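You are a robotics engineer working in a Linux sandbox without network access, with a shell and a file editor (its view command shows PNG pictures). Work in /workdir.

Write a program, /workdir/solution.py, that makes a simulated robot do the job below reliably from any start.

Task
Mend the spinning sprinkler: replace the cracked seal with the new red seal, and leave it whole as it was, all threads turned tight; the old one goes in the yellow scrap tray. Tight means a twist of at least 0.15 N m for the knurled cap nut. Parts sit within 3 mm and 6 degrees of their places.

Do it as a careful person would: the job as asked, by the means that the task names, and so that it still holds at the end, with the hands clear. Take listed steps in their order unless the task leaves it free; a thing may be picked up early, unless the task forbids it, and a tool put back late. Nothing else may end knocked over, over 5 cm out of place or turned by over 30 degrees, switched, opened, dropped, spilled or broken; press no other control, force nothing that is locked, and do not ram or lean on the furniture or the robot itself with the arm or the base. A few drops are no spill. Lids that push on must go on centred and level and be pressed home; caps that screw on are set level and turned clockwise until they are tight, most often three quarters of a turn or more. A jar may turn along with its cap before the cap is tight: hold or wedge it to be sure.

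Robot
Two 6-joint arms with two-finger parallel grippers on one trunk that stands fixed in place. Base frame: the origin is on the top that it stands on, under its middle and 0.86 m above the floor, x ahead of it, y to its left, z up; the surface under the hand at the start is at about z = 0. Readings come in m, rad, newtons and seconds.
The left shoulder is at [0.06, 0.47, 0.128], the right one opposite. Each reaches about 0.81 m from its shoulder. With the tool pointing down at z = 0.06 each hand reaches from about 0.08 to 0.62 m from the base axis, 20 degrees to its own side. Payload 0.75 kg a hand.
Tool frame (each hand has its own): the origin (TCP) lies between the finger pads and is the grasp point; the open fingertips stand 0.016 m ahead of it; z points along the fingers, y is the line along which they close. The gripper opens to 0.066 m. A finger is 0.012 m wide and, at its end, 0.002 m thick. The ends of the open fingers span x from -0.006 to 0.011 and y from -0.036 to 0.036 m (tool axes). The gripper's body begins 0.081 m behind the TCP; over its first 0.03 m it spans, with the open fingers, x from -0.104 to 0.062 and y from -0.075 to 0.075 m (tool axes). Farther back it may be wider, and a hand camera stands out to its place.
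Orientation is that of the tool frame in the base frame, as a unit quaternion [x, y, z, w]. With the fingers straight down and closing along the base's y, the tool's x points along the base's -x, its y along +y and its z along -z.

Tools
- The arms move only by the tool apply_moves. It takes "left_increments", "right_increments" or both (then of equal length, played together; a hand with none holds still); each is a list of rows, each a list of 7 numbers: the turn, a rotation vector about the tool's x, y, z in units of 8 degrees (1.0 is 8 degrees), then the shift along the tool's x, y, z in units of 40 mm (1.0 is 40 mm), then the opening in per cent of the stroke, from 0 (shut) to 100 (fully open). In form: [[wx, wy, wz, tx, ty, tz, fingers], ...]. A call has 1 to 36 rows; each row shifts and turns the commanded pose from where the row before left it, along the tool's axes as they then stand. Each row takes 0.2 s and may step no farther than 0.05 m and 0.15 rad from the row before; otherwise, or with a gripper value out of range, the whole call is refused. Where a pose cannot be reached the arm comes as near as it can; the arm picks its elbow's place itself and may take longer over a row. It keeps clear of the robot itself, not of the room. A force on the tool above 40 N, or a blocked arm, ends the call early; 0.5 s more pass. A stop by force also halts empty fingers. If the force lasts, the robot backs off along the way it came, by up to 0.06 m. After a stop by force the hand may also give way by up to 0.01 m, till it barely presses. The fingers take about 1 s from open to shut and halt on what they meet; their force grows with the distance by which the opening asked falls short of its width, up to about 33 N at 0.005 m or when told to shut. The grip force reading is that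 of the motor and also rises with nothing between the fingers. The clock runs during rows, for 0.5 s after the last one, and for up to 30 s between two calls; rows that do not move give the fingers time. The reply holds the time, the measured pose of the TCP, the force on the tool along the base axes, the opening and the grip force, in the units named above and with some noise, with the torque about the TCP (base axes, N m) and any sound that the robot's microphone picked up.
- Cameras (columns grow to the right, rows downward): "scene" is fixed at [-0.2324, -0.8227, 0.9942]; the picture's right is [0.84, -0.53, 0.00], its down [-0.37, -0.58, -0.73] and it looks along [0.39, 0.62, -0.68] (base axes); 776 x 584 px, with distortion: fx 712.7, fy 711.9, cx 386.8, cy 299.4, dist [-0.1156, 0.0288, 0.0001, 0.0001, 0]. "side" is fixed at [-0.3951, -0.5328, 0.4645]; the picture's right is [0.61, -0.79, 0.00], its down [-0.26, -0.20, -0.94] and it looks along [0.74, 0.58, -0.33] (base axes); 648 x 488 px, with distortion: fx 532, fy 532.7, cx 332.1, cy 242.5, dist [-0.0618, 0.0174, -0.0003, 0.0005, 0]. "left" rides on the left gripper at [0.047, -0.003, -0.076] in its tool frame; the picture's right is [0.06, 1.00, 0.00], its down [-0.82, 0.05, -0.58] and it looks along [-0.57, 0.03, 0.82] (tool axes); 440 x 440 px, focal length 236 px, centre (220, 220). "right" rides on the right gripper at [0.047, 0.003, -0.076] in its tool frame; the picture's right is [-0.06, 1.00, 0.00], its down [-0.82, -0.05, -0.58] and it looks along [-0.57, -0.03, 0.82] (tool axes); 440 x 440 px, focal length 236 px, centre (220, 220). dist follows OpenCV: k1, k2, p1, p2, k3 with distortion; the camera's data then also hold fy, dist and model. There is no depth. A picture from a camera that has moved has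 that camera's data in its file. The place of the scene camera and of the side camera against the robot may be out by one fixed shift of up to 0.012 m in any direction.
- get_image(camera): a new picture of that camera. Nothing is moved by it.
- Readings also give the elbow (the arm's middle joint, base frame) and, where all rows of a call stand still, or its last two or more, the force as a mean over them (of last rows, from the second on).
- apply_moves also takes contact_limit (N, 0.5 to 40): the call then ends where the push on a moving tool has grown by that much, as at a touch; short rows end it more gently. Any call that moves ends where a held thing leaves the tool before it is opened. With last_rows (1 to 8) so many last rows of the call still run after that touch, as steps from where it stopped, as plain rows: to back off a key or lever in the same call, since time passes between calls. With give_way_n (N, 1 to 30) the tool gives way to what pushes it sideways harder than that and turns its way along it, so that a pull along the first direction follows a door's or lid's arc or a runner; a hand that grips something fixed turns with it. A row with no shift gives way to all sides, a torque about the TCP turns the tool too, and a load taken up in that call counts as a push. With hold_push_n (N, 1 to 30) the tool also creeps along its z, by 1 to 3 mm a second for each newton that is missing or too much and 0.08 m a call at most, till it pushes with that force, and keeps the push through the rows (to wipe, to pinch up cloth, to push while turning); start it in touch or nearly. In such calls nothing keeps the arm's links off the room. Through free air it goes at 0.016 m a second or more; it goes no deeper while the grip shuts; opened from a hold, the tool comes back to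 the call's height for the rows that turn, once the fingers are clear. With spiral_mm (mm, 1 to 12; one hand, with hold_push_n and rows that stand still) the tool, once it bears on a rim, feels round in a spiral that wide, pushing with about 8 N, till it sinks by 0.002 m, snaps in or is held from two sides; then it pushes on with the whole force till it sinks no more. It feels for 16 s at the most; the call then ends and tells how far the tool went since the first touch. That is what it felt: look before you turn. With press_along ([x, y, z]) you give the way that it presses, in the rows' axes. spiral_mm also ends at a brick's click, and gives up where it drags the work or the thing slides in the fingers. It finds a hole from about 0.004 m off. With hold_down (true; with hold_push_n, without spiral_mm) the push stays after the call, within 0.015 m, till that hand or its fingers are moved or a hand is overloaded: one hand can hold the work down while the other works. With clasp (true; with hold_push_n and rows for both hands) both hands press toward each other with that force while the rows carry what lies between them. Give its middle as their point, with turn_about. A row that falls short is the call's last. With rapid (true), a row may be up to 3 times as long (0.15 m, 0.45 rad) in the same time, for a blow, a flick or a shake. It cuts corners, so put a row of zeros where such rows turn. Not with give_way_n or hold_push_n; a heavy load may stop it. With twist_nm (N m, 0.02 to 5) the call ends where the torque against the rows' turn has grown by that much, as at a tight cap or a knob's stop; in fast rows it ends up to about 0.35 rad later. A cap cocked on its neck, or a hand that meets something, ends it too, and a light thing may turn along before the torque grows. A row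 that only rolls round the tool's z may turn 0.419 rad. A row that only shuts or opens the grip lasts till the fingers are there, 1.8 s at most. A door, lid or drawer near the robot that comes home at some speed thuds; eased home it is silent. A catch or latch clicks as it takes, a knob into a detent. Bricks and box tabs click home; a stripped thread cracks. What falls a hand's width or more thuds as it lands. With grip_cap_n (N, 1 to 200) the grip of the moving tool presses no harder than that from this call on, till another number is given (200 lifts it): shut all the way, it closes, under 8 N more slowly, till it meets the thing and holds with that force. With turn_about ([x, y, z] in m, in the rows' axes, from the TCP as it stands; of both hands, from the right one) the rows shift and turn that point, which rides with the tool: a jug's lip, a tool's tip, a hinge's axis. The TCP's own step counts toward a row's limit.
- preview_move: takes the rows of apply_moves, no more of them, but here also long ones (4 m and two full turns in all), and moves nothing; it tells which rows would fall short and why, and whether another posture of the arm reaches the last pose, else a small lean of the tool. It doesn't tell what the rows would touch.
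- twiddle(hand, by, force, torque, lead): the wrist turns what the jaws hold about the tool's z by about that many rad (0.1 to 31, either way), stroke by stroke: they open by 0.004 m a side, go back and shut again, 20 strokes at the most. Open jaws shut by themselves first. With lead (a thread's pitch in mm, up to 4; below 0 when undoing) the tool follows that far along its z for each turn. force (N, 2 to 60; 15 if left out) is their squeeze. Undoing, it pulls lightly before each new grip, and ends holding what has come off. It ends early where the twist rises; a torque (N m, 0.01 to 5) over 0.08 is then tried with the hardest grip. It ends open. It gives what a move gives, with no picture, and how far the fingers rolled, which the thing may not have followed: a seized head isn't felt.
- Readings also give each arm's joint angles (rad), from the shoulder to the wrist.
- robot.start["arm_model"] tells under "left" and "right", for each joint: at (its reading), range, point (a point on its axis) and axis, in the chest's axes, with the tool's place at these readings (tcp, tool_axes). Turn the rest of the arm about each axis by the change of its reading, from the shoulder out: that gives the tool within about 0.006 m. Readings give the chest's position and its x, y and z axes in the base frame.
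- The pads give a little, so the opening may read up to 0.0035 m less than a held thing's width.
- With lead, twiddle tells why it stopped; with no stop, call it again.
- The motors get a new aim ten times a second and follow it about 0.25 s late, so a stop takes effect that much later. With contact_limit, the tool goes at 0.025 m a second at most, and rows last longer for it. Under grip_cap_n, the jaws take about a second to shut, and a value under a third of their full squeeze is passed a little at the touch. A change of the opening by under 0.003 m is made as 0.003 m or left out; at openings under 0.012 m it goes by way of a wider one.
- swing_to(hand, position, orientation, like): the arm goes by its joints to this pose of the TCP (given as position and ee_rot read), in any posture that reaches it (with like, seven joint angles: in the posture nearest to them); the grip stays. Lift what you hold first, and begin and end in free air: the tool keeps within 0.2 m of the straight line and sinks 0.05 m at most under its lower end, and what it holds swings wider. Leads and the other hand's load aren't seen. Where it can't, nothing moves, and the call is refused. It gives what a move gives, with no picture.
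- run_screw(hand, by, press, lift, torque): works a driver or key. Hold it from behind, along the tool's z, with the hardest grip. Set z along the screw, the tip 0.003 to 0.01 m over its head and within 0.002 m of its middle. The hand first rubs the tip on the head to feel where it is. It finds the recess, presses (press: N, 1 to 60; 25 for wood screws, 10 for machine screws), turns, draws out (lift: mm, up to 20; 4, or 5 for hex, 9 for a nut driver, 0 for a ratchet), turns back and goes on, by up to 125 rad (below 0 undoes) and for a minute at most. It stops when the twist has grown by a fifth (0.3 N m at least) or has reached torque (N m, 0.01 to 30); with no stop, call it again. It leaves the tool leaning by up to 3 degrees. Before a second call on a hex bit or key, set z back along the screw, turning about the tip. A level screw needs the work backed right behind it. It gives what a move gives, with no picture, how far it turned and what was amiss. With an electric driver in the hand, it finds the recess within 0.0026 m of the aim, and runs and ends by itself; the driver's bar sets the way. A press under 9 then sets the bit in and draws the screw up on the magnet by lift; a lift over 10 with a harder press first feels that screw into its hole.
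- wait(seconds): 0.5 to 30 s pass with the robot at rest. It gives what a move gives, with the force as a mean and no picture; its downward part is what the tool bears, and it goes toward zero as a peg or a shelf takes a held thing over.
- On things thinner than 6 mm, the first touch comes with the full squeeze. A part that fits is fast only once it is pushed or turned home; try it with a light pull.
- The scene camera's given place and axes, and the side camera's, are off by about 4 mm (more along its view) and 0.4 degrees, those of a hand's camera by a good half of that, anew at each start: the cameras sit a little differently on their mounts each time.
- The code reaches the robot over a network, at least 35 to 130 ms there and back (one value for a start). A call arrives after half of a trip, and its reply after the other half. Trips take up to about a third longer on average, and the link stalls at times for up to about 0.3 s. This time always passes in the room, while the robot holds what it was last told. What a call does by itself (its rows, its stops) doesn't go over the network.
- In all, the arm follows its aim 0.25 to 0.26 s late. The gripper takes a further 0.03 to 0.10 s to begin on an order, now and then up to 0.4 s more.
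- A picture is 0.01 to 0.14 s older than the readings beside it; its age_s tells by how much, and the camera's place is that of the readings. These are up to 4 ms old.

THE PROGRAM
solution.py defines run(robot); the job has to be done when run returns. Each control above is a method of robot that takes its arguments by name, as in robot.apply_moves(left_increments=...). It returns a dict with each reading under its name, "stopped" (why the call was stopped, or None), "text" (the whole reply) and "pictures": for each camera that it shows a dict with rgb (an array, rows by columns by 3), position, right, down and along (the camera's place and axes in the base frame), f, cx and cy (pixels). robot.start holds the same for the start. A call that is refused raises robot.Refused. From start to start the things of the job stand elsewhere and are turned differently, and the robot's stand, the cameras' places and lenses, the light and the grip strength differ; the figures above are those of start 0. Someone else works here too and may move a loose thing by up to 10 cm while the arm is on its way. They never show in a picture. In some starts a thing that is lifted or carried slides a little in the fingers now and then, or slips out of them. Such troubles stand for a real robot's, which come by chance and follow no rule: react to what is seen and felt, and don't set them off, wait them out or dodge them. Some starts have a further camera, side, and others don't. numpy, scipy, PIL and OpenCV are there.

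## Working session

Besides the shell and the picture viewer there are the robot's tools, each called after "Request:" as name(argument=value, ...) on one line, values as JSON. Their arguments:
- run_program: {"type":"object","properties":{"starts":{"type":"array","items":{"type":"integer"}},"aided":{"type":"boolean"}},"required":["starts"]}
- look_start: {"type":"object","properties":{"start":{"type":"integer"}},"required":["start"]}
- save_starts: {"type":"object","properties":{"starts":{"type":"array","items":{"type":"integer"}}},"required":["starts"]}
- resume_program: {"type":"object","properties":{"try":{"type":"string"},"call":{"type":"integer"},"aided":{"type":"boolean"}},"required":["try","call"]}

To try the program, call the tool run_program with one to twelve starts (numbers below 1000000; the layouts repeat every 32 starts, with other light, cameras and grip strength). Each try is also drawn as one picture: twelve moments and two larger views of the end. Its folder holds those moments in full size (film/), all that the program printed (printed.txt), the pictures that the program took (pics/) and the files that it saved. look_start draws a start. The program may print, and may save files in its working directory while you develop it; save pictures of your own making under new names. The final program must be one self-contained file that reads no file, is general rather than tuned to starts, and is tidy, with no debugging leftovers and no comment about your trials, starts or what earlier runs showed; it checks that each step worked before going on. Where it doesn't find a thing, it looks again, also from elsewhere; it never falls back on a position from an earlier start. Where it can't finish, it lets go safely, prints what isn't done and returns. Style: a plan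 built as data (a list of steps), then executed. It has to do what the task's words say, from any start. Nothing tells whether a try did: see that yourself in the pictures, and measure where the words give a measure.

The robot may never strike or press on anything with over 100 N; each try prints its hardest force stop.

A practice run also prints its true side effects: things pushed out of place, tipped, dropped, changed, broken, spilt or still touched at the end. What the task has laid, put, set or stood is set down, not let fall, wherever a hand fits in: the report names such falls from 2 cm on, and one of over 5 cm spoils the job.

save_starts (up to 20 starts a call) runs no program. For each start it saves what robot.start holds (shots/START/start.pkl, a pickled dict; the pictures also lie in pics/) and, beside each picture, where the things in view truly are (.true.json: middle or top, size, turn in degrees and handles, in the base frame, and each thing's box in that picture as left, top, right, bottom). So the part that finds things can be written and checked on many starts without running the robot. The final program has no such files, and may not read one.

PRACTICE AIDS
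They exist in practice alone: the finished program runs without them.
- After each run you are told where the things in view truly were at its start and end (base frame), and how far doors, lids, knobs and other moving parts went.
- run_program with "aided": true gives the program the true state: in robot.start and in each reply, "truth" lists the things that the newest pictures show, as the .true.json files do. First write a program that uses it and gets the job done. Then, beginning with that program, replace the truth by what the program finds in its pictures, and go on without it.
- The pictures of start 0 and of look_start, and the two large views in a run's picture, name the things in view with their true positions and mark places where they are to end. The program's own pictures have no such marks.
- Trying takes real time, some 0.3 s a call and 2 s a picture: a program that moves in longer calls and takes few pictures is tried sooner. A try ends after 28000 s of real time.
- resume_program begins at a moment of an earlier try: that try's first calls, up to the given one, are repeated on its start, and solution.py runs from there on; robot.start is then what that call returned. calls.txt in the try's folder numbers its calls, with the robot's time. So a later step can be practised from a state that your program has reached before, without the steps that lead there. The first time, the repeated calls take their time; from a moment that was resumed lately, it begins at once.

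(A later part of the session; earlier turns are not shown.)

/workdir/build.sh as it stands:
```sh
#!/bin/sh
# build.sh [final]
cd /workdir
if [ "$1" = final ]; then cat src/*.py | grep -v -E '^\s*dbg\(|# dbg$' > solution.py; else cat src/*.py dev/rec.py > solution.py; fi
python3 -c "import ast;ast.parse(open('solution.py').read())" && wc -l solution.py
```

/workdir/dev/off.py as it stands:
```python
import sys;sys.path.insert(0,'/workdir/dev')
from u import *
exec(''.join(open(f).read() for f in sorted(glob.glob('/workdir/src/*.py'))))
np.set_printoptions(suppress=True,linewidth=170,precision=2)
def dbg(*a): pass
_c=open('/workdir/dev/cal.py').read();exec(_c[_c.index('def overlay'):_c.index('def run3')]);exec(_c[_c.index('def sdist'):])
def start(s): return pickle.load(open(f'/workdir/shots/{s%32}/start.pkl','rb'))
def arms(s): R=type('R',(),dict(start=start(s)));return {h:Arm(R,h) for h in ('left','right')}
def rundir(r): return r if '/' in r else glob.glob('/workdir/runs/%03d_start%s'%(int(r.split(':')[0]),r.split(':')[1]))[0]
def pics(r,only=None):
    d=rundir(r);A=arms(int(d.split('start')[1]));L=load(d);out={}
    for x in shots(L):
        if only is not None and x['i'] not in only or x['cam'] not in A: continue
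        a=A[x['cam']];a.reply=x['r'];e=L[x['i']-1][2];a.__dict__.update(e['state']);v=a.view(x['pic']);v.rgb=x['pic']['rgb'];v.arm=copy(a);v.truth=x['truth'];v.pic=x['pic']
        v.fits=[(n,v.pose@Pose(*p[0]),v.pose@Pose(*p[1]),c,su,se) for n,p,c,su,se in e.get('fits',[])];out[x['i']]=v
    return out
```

View /workdir/v.png

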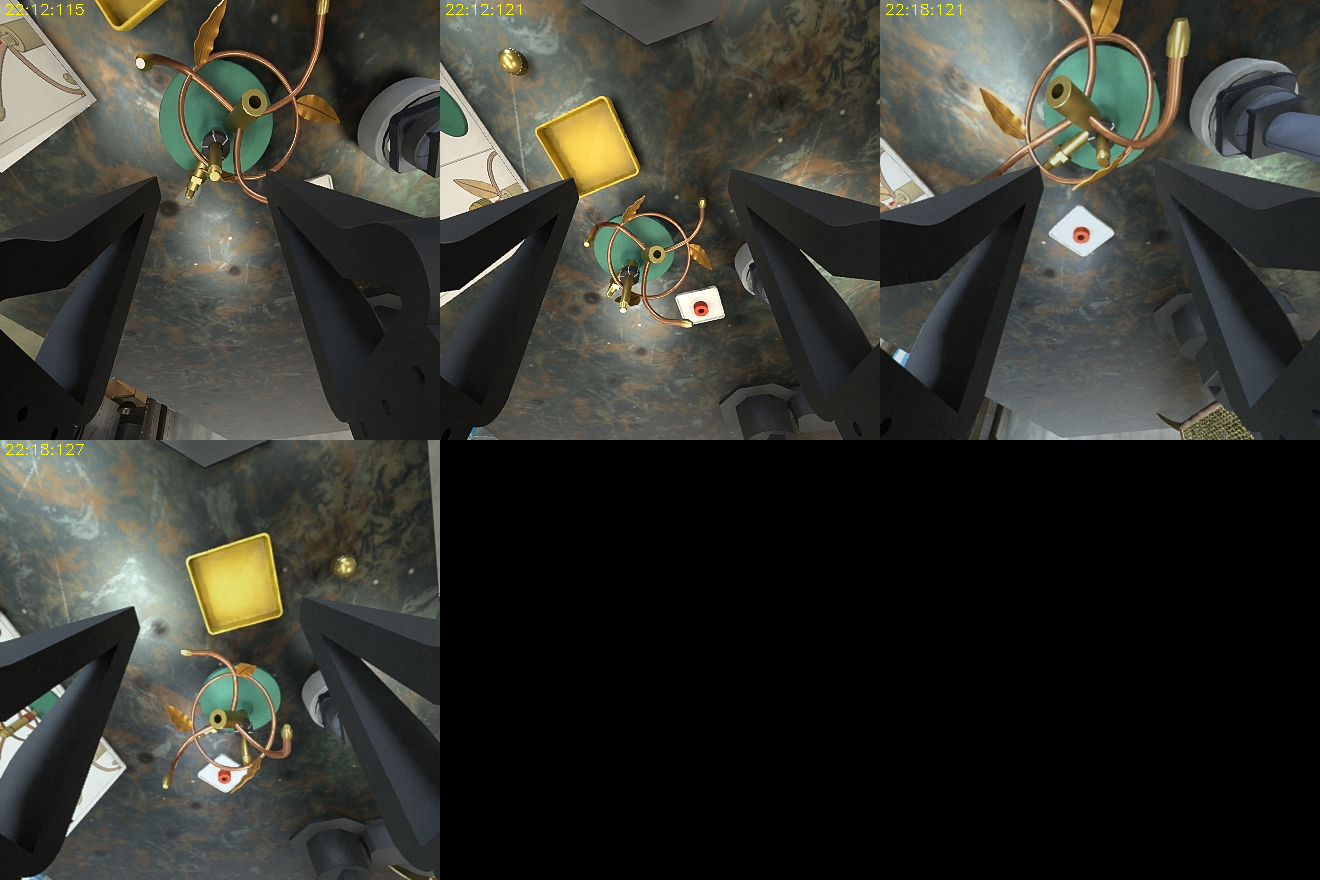

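```bash
cd /workdir && for d in runs/01[7-9]* runs/02*; do grep -A1 "nut rests" $d/dbg.txt 2>/dev/null | tr '\n' ' ' | sed -E 's/\[[0-9]+\] nut rests ([0-9]+\.[0-9])[0-9]*/\1/g; s/\[[0-9]+\] TRUE//g; s/(redsea|sprrot|sprfoo|crasea|scrtra)[^|]*\|//g; s/capnut [-0-9]+ [-0-9]+ ([0-9]+)[^|]*\|/(\1)/g' | tr -s ' '; done; echo; python3 dev/show.py 25:19:369,476+25:14:168 440 - raw
```

```text
146.5 (145) 144.7 (145) 144.9 (145) 144.5 (145) 145.7 (145) 144.5 (145) 145.3 (145) 144.9 (145) 148.3 (144) 144.1 (145) 146.0 (145) 146.0 (145) 146.1 (144) 145.2 (145) 145.6 (145) -- 145.1 (145) -- 143.8 (145) 145.9 (144) 151.8 (142) 145.2 (145) 145.4 (144) 145.3 (145) 144.5 (145) 145.4 (145) 144.8 (144) 145.4 (145) 144.3 (144) 145.0 (145) 146.1 (145) 144.9 (145) 145.9 (145) 146.5 (145) 147.2 (145) 146.0 (144) 145.6 (145) 150.4 (149) -- 146.5 (145) 146.4 (145) 
```

View /workdir/v.png

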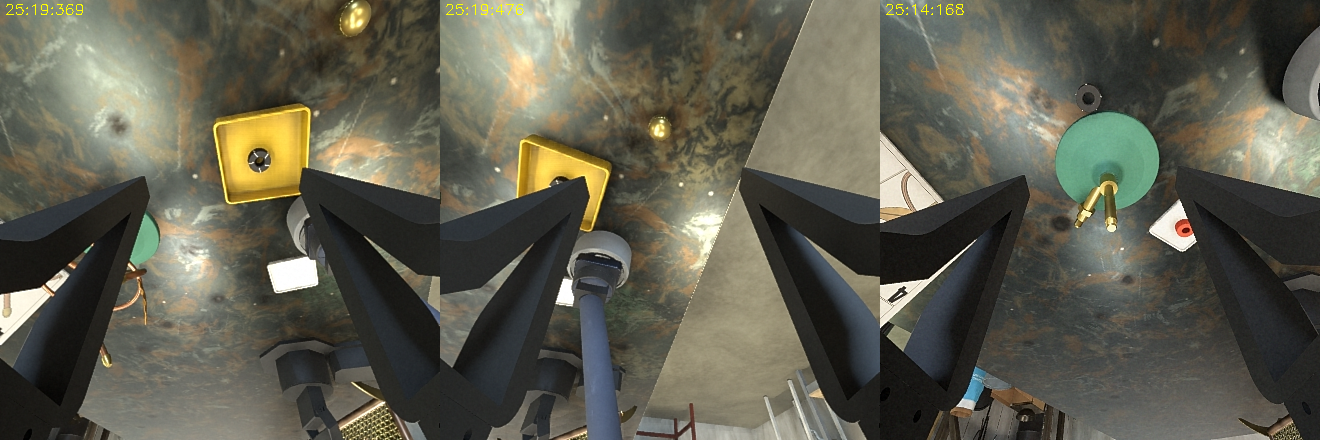

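```bash
cd /workdir && ./build.sh && wc -l src/*.py && cat src/e_job.py
```

```text
1652 solution.py
  110 src/a_base.py
  299 src/b_vision.py
  155 src/c_parts.py
  304 src/d_arm.py
  744 src/e_job.py
 1612 total
# ------------------------------------------------------------------- the job

CRUISE = 0.235
POST = np.array([-0.015, 0.0, 0.0])
MIDDLE = np.array([0.15, 0.0, 0.0])
MAP = floor_grid(MIDDLE, 0.6, 0.01)
WIDE, AJAR = 0.046, 0.038
TWIST = 0.22
THIRD = 2 * np.pi / 3
BACK, FORTH = -25 * DEG, 40 * DEG

# The corners of the gripper's body and of the wrist, in the tool frame.
HAND = np.array([[-104, 0, -85], [-90, 50, -85], [-90, -50, -85], [-20, 80, -85], [-20, -80, -85],
                 [60, 40, -85], [60, -40, -85], [50, 0, -200], [-50, 0, -200]]) * MM

# Where a hand looks over the table from: bearing from its shoulder toward the
# middle (degrees), distance, height and lean (degrees).  It rests at the first.
LOOKOUTS = [(20, 0.22, 0.30, 0), (75, 0.22, 0.28, -10), (52, 0.30, 0.29, 0), (105, 0.24, 0.29, -10),
            (75, 0.40, 0.26, 0), (52, 0.46, 0.26, 0), (135, 0.24, 0.30, 0)]


class Job:
    """What is known of the things, and the skills that the plan is made of."""

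    def __init__(self, robot):
        self.arms = [Arm(robot, hand) for hand in ("left", "right")]
        self.places = {SPRINKLER: MIDDLE}
        self.clearance = np.ones(MAP.shape[:2])
        self.stack = [OLD_SEAL, ROTOR, NUT]
        self.rise = 0.0          # how far above its seat the topmost part of the stack is
        self.held = None
        self.grasp = None        # the held part's pose in the tool frame
        self.lean = 0.0          # how the fingers were meant to lean against it
        self.rotor_home = None   # which way one arm of the rotor pointed at first
        self.rotor_mark = 0.0    # which way that arm points now
        self.decoys = defaultdict(list)  # places where a closer look showed nothing
        self.snag = None         # a heading in which the fingers did not get down
        self.troubled = False

    # Getting about

    def go_to_lookout(self, index):
        angle, distance, height, lean = LOOKOUTS[index]
        angle *= -self.arm.side * DEG
        point = at_height(self.arm.shoulder + distance * level(angle), height)
        self.arm.travel(pointing_down(point, angle, lean * DEG), 0.28)

    def use(self, arm):
        if arm is not self.arm:
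            self.go_to_lookout(0)
            self.arm = arm

    def use_arm_for(self, *places):
        def effort(arm):
            return max(0.46, *apart(places, arm.shoulder)) - 0.01 * (arm is self.arm)
        self.use(min(self.arms, key=effort))

    def travel(self, goal):
        """Cross to a pose above the sprinkler's height and wide of the robot's post."""
        arm, start = self.arm, self.arm.tool
        way = start.p + np.linspace(0, 1, 21)[:, None] * (goal.p - start.p)
        clear = arm.floor + CRUISE + 0.085 * (self.gap_to_bulky(way).min() < 0.01)
        gaps = apart(way, POST)
        if gaps.min() < min(0.19, gaps[0], gaps[-1]) - 5 * MM:
            corner = POST + 0.19 * level(bearing(way[gaps.argmin()] - POST))
            arm.travel(Pose(at_height(corner, clear), start.R), clear)
        arm.travel(goal, clear)

    def look_at(self, place, back=0.03, aside=0.0):
        heading = self.arm.azimuth(place)
        point = place - back * level(heading) + aside * level(heading + np.pi / 2)
        self.travel(pointing_down(at_height(point, self.arm.floor + CRUISE), heading))
        return self.arm.look()

    def gap_to_bulky(self, points):
        """How far points are from anything big and tall; below zero over it."""
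        cells = np.rint((points - MAP[0, 0]) / 0.01).astype(int).clip(0, len(MAP) - 1)
        return self.clearance[cells[..., 0], cells[..., 1]]

    def headings(self, place):
        """The headings that the wrist allows at a place, the easiest first."""
        return self.arm.azimuth(place) + np.array(sorted(range(-150, 151, 2), key=abs)) * DEG

    def roomiest(self, place, stances):
        """The first (heading, lean, ...) that keeps the hand off tall things, and its gap."""
        arm = self.arm
        tools = [pointing_down(place + UP * 0.02, *stance[:2]) for stance in stances]
        hand = np.array([tool.apply(HAND) for tool in tools])
        sprinkler = SPRINKLER.room if ROTOR in self.stack else 0.02
        gaps = np.minimum.reduce([apart(hand, POST) - 0.04, self.gap_to_bulky(hand) - 0.01,
                                  apart(hand, arm.shoulder) - 0.09,
                                  apart(hand, self.places[SPRINKLER]) - sprinkler]).min(1)
        gaps -= [not arm.reaches(tool) for tool in tools]
        best = np.argmax(gaps >= min(gaps.max(), 0.035))
        dbg('stance', np.array(stances[best], float) / DEG - np.eye(len(stances[0]))[0] * arm.azimuth(place) / DEG, round(gaps[best], 3))
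        return stances[best], gaps[best]

    def heading_at(self, place):
        return self.roomiest(place, [(heading, self.lean) for heading in self.headings(place)])[0][0]

    def stance_for(self, part, pose):
        """The heading and lean for picking a part up, and the lean for setting it down again.

        The last is None where the part can go straight on.  Otherwise it is first
        stood up, or brought to where there is more room.
        """
        place, along, tilt = place_of(pose), bearing(pose.axis), pose.tilt
        headings, lean = self.headings(place), self.lean_for(part, place)
        if is_lying(pose):
            direct = [stance for way in (headings if tilt > 160 * DEG else [along])
                      for stance in ((way, BACK, FORTH), (way + np.pi, FORTH, BACK))]
            others = [(along + k * np.pi / 2, lean, lean) for lean in (0, FORTH) for k in range(4)]
        elif not is_standing(pose):
            direct, others = ([(along + np.pi, lean, lean - tilt), (along, -lean, tilt - lean)]
                              for lean in (tilt, tilt / 2))
        elif part is ROTOR:
            wanted = self.heading_over_spindle() + self.rotor_mark - self.rotor_home
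            misses = np.abs(wrap(headings - wanted, THIRD)) + 0.2 * np.abs(wrap(headings - wanted))
            direct = [(headings[misses.argmin()], lean, None)]
            others = [(heading, lean, lean) for heading in headings]
        else:
            direct = [(heading, lean, None) for heading in headings]
            others = [(heading, FORTH, FORTH) for heading in headings]
        for stances in (direct, direct + others):
            clear = [stance for stance in stances
                     if self.snag is None or abs(wrap(stance[0] - self.snag, np.pi)) > 55 * DEG]
            stance, gap = self.roomiest(place, clear or stances)
            if clear and gap > 0:
                break
        return stance

    def heading_over_spindle(self):
        """A heading from which no rotor arm lies in line with the spindle."""
        headings = self.headings(self.places[SPRINKLER])
        return headings[np.argmax(np.abs(wrap(headings - self.rotor_home, THIRD / 2)) > 22 * DEG)]

    def lean_for(self, part, *places):
        """The least lean of the fingers that reaches over the spindle and to the places."""
        def stretch(lean):
            tools = [pointing_down(point, arm.azimuth(point), lean) for point in (top, *places)]
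            return max(Arm.EASY_STRETCH, *(length(arm.to_wrist(tool)) for tool in tools))
        arm = self.arm
        top = at_height(self.places[SPRINKLER], arm.floor + SPINDLE_TOP + part.hold + 0.02)
        return min(np.arange(0, 25, 4) * DEG, key=stretch)

    def parking(self, part):
        """A free place on the table, with room for the hand, near the sprinkler."""
        taken = {thing: place for thing, place in self.places.items() if thing is not part}
        if part is NUT and ROTOR in self.stack:
            taken[ROTOR] = self.parking(ROTOR)
        grid = floor_grid(MIDDLE, 0.5, 0.01).reshape(-1, 3)
        grid = grid[(np.abs(grid[:, 0] - 0.13) < 0.215) & (np.abs(grid[:, 1]) < 0.46)
                    & (np.abs(apart(grid, self.arm.shoulder) - 0.36) < 0.14)]
        room = max(part.room, 0.04)
        gaps = [self.gap_to_bulky(grid) - max(room, 0.08), apart(grid, POST) - max(room, 0.09) - 0.06,
                apart(grid, self.arm.shoulder) - room - 0.1, apart(grid, self.places[SPRINKLER]) - 0.22]
        gaps += [apart(grid, place) - thing.room - room for thing, place in taken.items()]
        merit = np.minimum(np.min(gaps, 0), 0.035) - 0.03 * apart(grid, self.places[SPRINKLER])
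        dbg('parking', part.name, grid[merit.argmax()], np.array(gaps)[:, merit.argmax()])
        return at_height(grid[merit.argmax()], self.arm.floor)

    # Finding things

    def find_sprinkler(self, view, span, doubt, shape=None):
        """Fit the sprinkler, whose uprightness also shows the arm's sag (doubt, in degrees)."""
        arm, fits = self.arm, []
        shape = shape or ASSEMBLY[self.stack[-1] if self.stack else None]
        near = at_height(self.places[SPRINKLER], arm.floor)
        for _, place in spot(view, SPRINKLER.patch, near, span, 2):
            ray = unit(place - view.pose.p)
            cov = leeway(6, 0, ray * (5 + 6 * doubt))
            foot = Pose(fit(view, [FOOT], Pose(place), cov + leeway(0, doubt),
                            seek(view, [FOOT], Pose(place), cov)).pose.p)
            fits.append(fit(view, shape, foot, leeway(6, doubt),
                            seek(view, shape, foot, leeway(0, doubt, ray * doubt))))
        best = best_of(fits)
        if best is None or best.support < 0.48 or best.seen < 0.3:
            dbg('no sprinkler', best and best[1:])
            return None
        self.places[SPRINKLER] = base = arm.straighten(view, best.pose)
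        dbg('sight', arm.hand, base / MM, best.pose.axis[:2] / DEG, np.array(best[1:]))
        arm.floor = base[2]
        return base

    def sight(self, view, doubt, shape=None):
        """Where the middle of the sprinkler's foot stands."""
        base = self.find_sprinkler(view, 0.15, doubt, shape)
        if base is None:
            raise Setback("the sprinkler cannot be made out")
        return base

    def doubts(self, thing, place):
        """How many reasons there are to think that a look-alike is at a place."""
        rotors = [self.places[other] for other in (SPRINKLER, ROTOR) if other in self.places]
        gap = self.gap_to_bulky(place)
        return sum([gap < 0.005, gap < -0.02, thing in SMALL and apart(rotors, place).min() < 0.125,
                    *(apart(place, decoy) < 0.03 for decoy in self.decoys[thing])])

    def find(self, view, thing, span):
        """The pose of a thing on the table near its last place, or None."""
        near, roaming = at_height(self.places.get(thing, MIDDLE), self.arm.floor), span > 0.2
        if thing in SMALL and ROTOR in self.places:
            view = view.behind([AROUND_HUB], Pose(self.places[ROTOR]))
        places = [] if thing in SMALL or roaming else [near]
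        places += [place for _, place in spot(view, thing.patch, near, span, 8)]
        pose, merit = None, 0.6 if roaming else 0.45
        cracks = spot_cracks(view, near, span) if thing is OLD_SEAL else None
        if cracks is not None and self.gap_to_bulky(cracks) > 0:
            pose, merit = Pose(cracks), 0.8
        if thing is ROTOR and apart(near, self.places[SPRINKLER]) < 0.15:
            found = hooked_rotor(view, self.places[SPRINKLER])
            if found.support > 0.55 and found.seen > 0.5:
                pose, merit = found.pose, found.support
        for place in places:
            handicap = 0.2 * self.doubts(thing, place)
            if merit > min(0.8, 0.95 - handicap):
                continue
            found = posture(view, thing, place)
            dbg('  candidate', place[:2] / MM, np.array(found[1:]), view.hue(thing.shape[0], found.pose), int(found.pose.tilt / DEG))
            if (found.support - handicap > merit and found.seen > 0.55
                    and thing.has_its_hue(view, found.pose)):
                pose, merit = found.pose, found.support - handicap
        dbg('find', thing.name, np.array([merit]), pose and place_of(pose) / MM, pose and pose.axis[:2] / DEG)
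        if pose:
            self.places[thing] = place_of(pose)
            if thing is ROTOR:
                self.follow_rotor(view, pose)
        return pose

    def follow_rotor(self, view, pose):
        """Keep track of which way one and the same arm of the rotor points."""
        self.rotor_mark += wrap(rotor_bearing(view, pose) - self.rotor_mark, THIRD)

    def search(self, thing):
        """Look for a thing from every lookout of both arms."""
        for arm in sorted(self.arms, key=lambda other: other is not self.arm):
            self.use(arm)
            arm.grip(Arm.STROKE)
            for index in [*range(1, len(LOOKOUTS)), 0]:
                self.go_to_lookout(index)
                if self.find(arm.look(), thing, 0.45):
                    return
        self.decoys.clear()
        raise Setback(f"the {thing.name} is nowhere to be seen")

    def locate(self, thing, *destinations):
        """Bring an arm that also reaches the destinations over a thing; returns its pose."""
        for attempt in range(6):
            before = self.places[thing]
            self.use_arm_for(before, *destinations)
            self.arm.grip(Arm.STROKE)
            pose = self.find(self.look_at(before), thing, 0.15)
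            if pose is None:
                self.decoys[thing] += [before] * (attempt > 0)
                self.search(thing)
            elif apart(place_of(pose), before) < 0.04:
                return pose
        raise Setback(f"the {thing.name} cannot be made out")

    def survey(self):
        """Find the things, and the places where something bulky stands."""
        views = []
        for self.arm in self.arms:
            self.arm.grip(Arm.STROKE)
            self.go_to_lookout(0)
        for arm in self.arms:
            self.use(arm)
            pictures = [arm.look().picture]
            for index in range(1, len(LOOKOUTS)):
                self.go_to_lookout(index)
                view = arm.look()
                pictures.append(view.picture)
                if self.find_sprinkler(view, 0.4, 3.5) is not None:
                    break
            views += [arm.view(picture) for picture in pictures]
        if self.places[SPRINKLER] is MIDDLE:
            raise Setback("the sprinkler is nowhere to be seen")
        taken = np.uint8(~np.any([bare_table(view, MAP) for view in views], 0))
        taken = cv2.morphologyEx(taken, cv2.MORPH_OPEN, np.ones((12, 12), np.uint8))
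        self.clearance = 0.01 * (distance_transform_edt(1 - taken) - distance_transform_edt(taken))
        for thing in (TRAY, NEW_SEAL):
            if not any(self.find(view, thing, 0.4) for view in views):
                self.search(thing)
        self.locate(TRAY)

    def is_on_spindle(self, view, part, expected, doubt):
< truncated lines 296-411 >
...g
        if self.snag is not None:
            raise Setback(f"the fingers do not get down beside the {part.name}")
        arm.settle(gripping(0), 0.8 * MM, 1.2 * MM)
        self.close_on(part)
        self.decoys.clear()
        if release is not None:
            self.plan_grasp(part, release, is_lying(pose))
        goal = arm.tool.shifted(UP * 0.035) if is_lying(pose) else gripping(0.03)
        offset = at_height(place_of(pose) - self.places[SPRINKLER], 0)
        if part is ROTOR and length(offset) < 0.065:
            goal = goal.shifted(0.04 * unit(offset) - offset)  # Its ring has to clear the stem.
        arm.move(goal, 0.01)
        return release is None

    def pick_up(self, part, destination):
        """Take a part from the table in the grasp that its destination needs."""
        for _ in range(4):
            if self.lift(part, self.locate(part, destination)):
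                self.check_grasp(0.42)
                return
            self.put_down(self.parking(part))
        raise Setback(f"the {part.name} cannot be stood up")

    def put_down(self, place):
        """Lower the held part until it stands, and let it go."""
        arm, part, heading = self.arm, self.held, self.heading_at(place)
        if part is ROTOR:
            self.rotor_mark += heading - arm.heading
        self.travel(self.carrying(place + UP * 0.04, heading))
        arm.move(self.carrying(place + UP * 0.012, heading), 0.01)
        if arm.creep(self.carrying(place - UP * 0.025, heading), 2 * MM, 4.5 * MM, 13):
            raise Setback(f"the {part.name} met no surface")
        self.places[part] = self.underside
        self.let_go(0.1)

    def grip_on_spindle(self, part, *destinations):
        """Grip a seal or the rotor where it sits; returns the hand's heading."""
        self.use_arm_for(self.places[SPRINKLER], *destinations)
        arm = self.arm
        arm.grip(WIDE)
        view = self.look_at(self.places[SPRINKLER])
        base = self.sight(view, 1.5)
        if part is ROTOR:
            self.follow_rotor(view, Pose(base + UP * (part.seat + self.rise)))
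            if self.rotor_home is None:
                self.rotor_home = self.rotor_mark
        heading = self.heading_over_spindle()
        self.plan_grasp(part, self.lean_for(part, *destinations))
        self.travel(self.carrying(base + UP * (0.175 - part.hold), heading))
        if apart(base, self.sight(arm.look(), 0.5)) > 0.01:
            raise Setback("the sprinkler is no longer where it was")
        place = self.places[SPRINKLER] + UP * (part.seat + self.rise)
        arm.move(self.carrying(place + UP * 8 * MM, heading), 0.012)
        arm.settle(self.carrying(place, heading), 0.7 * MM)
        self.close_on(part)
        return heading

    def grip_nut(self, roll):
        """Turn the open hand to a roll angle and grip the nut on the spindle's axis."""
        in_place = self.held and not self.lean
        self.plan_grasp(NUT, 0)
        if in_place:
            self.arm.grip(AJAR)
        else:
            self.let_go(0.2)
            self.use_arm_for(self.places[SPRINKLER])
            self.arm.grip(WIDE)
            base = self.sight(self.look_at(self.places[SPRINKLER]), 1.5)
            self.travel(self.carrying(base + UP * 0.175, self.arm.azimuth(base)))
        arm = self.arm
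        arm.roll(roll)
        view = arm.look()
        base = self.sight(view, 0.3)
        if apart(base, arm.tool.p) > 0.02:
            raise Setback("the hand is not over the spindle")
        self.is_on_spindle(view, NUT, self.rise, 1.5)
        arm.settle(self.carrying(base + UP * (NUT.seat + self.rise), arm.heading), 0.7 * MM)
        self.close_on(NUT)

    # Taking the sprinkler apart

    def unscrew(self):
        """Undo the nut stroke by stroke until a light pull lifts it off."""
        undone = self.rise
        for _ in range(12):
            self.grip_nut(Arm.ROLL)
            arm = self.arm
            turned, _ = arm.roll(-Arm.ROLL, -2 * Arm.ROLL * PITCH)
            self.rise -= turned * PITCH
            undone -= turned * PITCH
            dbg('stroke', self.rise / MM, arm.read('moment'), arm.width)
            if undone > THREAD_LENGTH:
                start = arm.tool
                if arm.creep(start.shifted(UP * 8 * MM), 2.5 * MM, 5 * MM, 15):
                    return arm.move(start.shifted(UP * 0.02), 0.01)
                arm.nudge(start)
        raise Setback("the cap nut does not come off")

    def pull_off(self, part):
        heading = self.grip_on_spindle(part, *([self.places[TRAY]] if part is OLD_SEAL else []))
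        self.arm.move(self.carrying(self.places[SPRINKLER] + UP * (SPINDLE_TOP + 0.015), heading), 5 * MM)

    def take_off(self, part):
        if part is NUT:
            self.unscrew()
        else:
            self.pull_off(part)
        self.stack.remove(part)
        self.rise = 0.0
        self.check_grasp()

    def set_aside(self, part):
        """Stand a part clear of the sprinkler, whether it is still on it or has dropped."""
        if part in self.stack:
            self.take_off(part)
        for _ in range(5):
            if self.held:
                self.put_down(self.parking(part))
            pose = self.locate(part)
            if is_standing(pose) and apart(pose.p, self.places[SPRINKLER]) > 0.18:
                return
            self.lift(part, pose)
        raise Setback(f"the {part.name} cannot be stood up")

    def remove_nut(self):
        """A nut that has dropped is only looked for; it is fetched once the rotor is off."""
        if NUT in self.stack or self.held:
            self.set_aside(NUT)
        else:
            with suppress(Setback):
                self.locate(NUT)

    def is_in_tray(self, part):
        place = place_of(self.locate(part))
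        return np.abs(self.locate(TRAY).inverse().apply(place)[:2]).max() < 0.05

    def scrap(self, part):
        if part in self.stack:
            self.take_off(part)
        elif not self.held:
            if self.is_in_tray(part):
                return
            self.pick_up(part, self.places[TRAY])
        for height in (CRUISE, 0.13):
            before = self.places[TRAY]
            heading = self.heading_at(before)
            self.travel(pointing_down(at_height(before - 0.03 * level(heading), self.arm.floor + height), heading))
            if not self.find(self.check_grasp(), TRAY, 0.15):
                raise Setback("the scrap tray cannot be made out")
        if apart(self.places[TRAY], before) > 0.02:
            raise Setback("the scrap tray is no longer where it was")
        self.put_down(at_height(self.places[TRAY], self.arm.floor + 4 * MM))
        if not self.is_in_tray(part):
            raise Setback(f"the {part.name} is not in the tray")

    # Putting it together

    def line_up(self, part):
        """Fetch a part and hold it just over the spindle's tip; returns the hand's heading."""
        if not self.held:
            self.pick_up(part, self.places[SPRINKLER])
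        arm, heading = self.arm, self.heading_over_spindle()
        base = at_height(self.places[SPRINKLER], arm.floor)
        self.travel(self.carrying(base + UP * (SPINDLE_TOP + 0.035) + 0.015 * level(heading), heading))
        for gap, doubt in ((0.02, 1.5), (8 * MM, 0.3), (4 * MM, 0.15)):
            view = self.check_grasp()
            base = self.sight(view, doubt)
            if part is ROTOR and gap > 5 * MM:
                seen = rotor_bearing(view, view.tool @ self.grasp)
                heading = arm.heading + wrap(self.rotor_home - seen, THIRD)
                self.rotor_mark = self.rotor_home
            goal = self.carrying(base + UP * (SPINDLE_TOP + gap), heading)
            if gap > 0.01:
                arm.move(goal, 0.01)
            elif apart(goal.p, arm.tool.p) > 0.015:
                raise Setback("the sprinkler is no longer where it was")
            else:
                arm.settle(goal, 0.4 * MM if gap < 5 * MM else 1.5 * MM, 2 * MM)
            dbg('  lined', (arm.tool.p - goal.p) / MM)
        return heading

    def feel_in(self, goal, step, lag):
        """Sink to a pose, rubbing round in small circles wherever the part catches."""
        arm = self.arm
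        while not arm.creep(goal, step, lag):
            caught = arm.tool.p[2]
            arm.look()  # dbg
            for index in range(18):
                offset = level(arm.heading + index * 1.1) * (0.8 + 0.12 * index) * MM
                arm.nudge(Pose(at_height(goal.p + offset, caught - lag), goal.R), touching=True)
                dbg('   rub', offset[:2] / MM, (arm.tool.p - at_height(goal.p, caught)) / MM)
                if arm.tool.p[2] < caught - 1.8 * MM:
                    goal = Pose(at_height(arm.tool.p, goal.p[2]), goal.R)
                    break
            else:
                raise Setback(f"the {self.held.name} catches on the spindle")

    def slide_on(self, part):
        if part not in self.stack or self.rise > 2 * MM:
            heading = self.grip_on_spindle(part) if part in self.stack else self.line_up(part)
            arm, base = self.arm, self.places[SPRINKLER]
            for height, step, lag in ((SPINDLE_TOP - 0.02, 2, 4), (part.seat + 4 * MM, 5, 9)):
                if self.underside[2] > base[2] + height:
                    self.feel_in(self.carrying(base + UP * height, heading), step * MM, lag * MM)
                    base = at_height(self.underside, base[2])
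            arm.creep(arm.tool.shifted(-UP * 0.02), 4 * MM, 9 * MM)
            self.note_on_spindle(part)
            self.rise = 0.0
        self.let_go(0.175)
        view = self.arm.look()
        self.sight(view, 0.5)
        if not self.is_on_spindle(view, part, 0.0, 3):
            self.trace(part)
        if part not in self.stack or self.rise > 2 * MM:
            raise Setback(f"the {part.name} is not on its seat")

    def turn_rotor_home(self):
        """Leave the rotor's arms pointing as they did at first."""
        for _ in range(3):
            view = self.look_at(self.places[SPRINKLER])
            self.follow_rotor(view, Pose(self.sight(view, 1.0) + UP * ROTOR.seat))
            miss = wrap(self.rotor_home - self.rotor_mark, THIRD)
            dbg('rotor miss', miss / DEG)
            if abs(miss) < 2.5 * DEG:
                return
            self.grip_on_spindle(ROTOR)
            self.arm.nudge(self.carrying(self.underside, self.arm.heading + miss))
            self.let_go(0.175)

    def start_nut(self):
        """Set the nut on the thread and turn it backward a little, so that it lies level."""
        heading = self.line_up(NUT)
        arm, base = self.arm, self.places[SPRINKLER]
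        arm.creep(self.carrying(base + UP * NUT.seat, heading), 2 * MM)
        rest = at_height(base, self.underside[2] - 2 * MM)
        dbg('nut rests', (rest[2] - base[2]) / MM + 2)
        arm.look()  # dbg
        if not self.lean:
            for angle in (0.5, 1.0, 1.5):
                arm.move(self.carrying(rest, heading - angle), touching=True)
        arm.ease()
        self.note_on_spindle(NUT)
        self.rise = THREAD_LENGTH

    def screw_on(self):
        """Turn the nut down until it is low on the thread and a fresh grip turns it no farther."""
        if NUT not in self.stack:
            self.start_nut()
        jams = 0
        for stroke in range(15):
            self.grip_nut(-Arm.ROLL)
            turned, stop = self.arm.roll(Arm.ROLL, 2 * Arm.ROLL * PITCH, 0.2, twist_nm=TWIST)
            idling = stroke > 3 and self.rise > THREAD_LENGTH - MM
            self.rise -= turned * PITCH
            dbg('stroke', self.rise / MM, turned, stop, self.arm.read('moment'), self.arm.width)
            if "torque" in (stop or "") and turned < 0.8:
                if self.rise < THREAD_LENGTH / 2:
                    return self.let_go(0.2)
                jams += 1
            if idling or jams == 2:
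                break
        self.take_off(NUT)
        raise Setback("the cap nut does not run down its thread")

    def inspect(self):
        self.use_arm_for(self.places[SPRINKLER])
        self.arm.grip(Arm.STROKE)
        view = self.look_at(self.places[SPRINKLER], 0.02)
        self.sight(view, 1.0)
        if not self.is_on_spindle(view, NUT, 0.0, 3) or self.rise > THREAD_LENGTH / 2:
            raise Setback("the cap nut is not seen on its seat")

    def withdraw(self):
        if self.held:
            self.put_down(self.parking(self.held))
        self.go_to_lookout(0)

    # After a setback

    def recover(self, regrasp):
        """Get the hand clear and find out what has become of the part that it had."""
        arm, part = self.arm, self.held
        arm.ease()
        if part and self.is_holding() and not (part is NUT and NUT in self.stack):
            lift = max(arm.floor + SPINDLE_TOP + 0.02 - self.underside[2], 0)
            free = (apart(self.underside, self.places[SPRINKLER]) > 0.01
                    or arm.creep(arm.tool.shifted(UP * lift), 6 * MM, 0.014))
            if free and self.is_holding():
                if part in self.stack:
                    self.stack.remove(part)
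                    self.rise = 0.0
                if regrasp:
                    self.put_down(self.parking(part))
                return
        self.let_go(0.2)
        if part:
            self.trace(part)


Step = namedtuple("Step", "title skill arguments", defaults=[()])

PLAN = [
    Step("find the things", Job.survey),
    Step("unscrew the cap nut and set it aside", Job.remove_nut),
    Step("lift off the rotor and set it aside", Job.set_aside, (ROTOR,)),
    Step("put the cracked seal in the scrap tray", Job.scrap, (OLD_SEAL,)),
    Step("have the cap nut ready", Job.set_aside, (NUT,)),
    Step("fit the red seal", Job.slide_on, (NEW_SEAL,)),
    Step("put the rotor back", Job.slide_on, (ROTOR,)),
    Step("turn the rotor as it was", Job.turn_rotor_home),
    Step("screw the cap nut tight", Job.screw_on),
    Step("look the sprinkler over", Job.inspect),
    Step("take the hands away", Job.withdraw),
]
ATTEMPTS = 6


def carry_out(job, step, refusal):
    """Try a step until it has worked.  Every second retry takes the part afresh."""
    for attempt in range(ATTEMPTS):
        dbg('=====', step.title, job.arm.reply['time_s'])
        try:
            if job.troubled:
                job.recover(regrasp=attempt % 2 == 0)
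                job.troubled = False
            step.skill(job, *step.arguments)
            return True
        except (Setback, refusal) as trouble:
            print(f"{step.title}: {trouble}")
            job.troubled = True
    return False


def run(robot):
    job = Job(robot)
    for index, step in enumerate(PLAN):
        if not carry_out(job, step, robot.Refused):
            carry_out(job, PLAN[-1], robot.Refused)
            print("Not done: " + "; ".join(step.title for step in PLAN[index:-1] or PLAN[-1:]))
            return
    print("The sprinkler is mended.")
```

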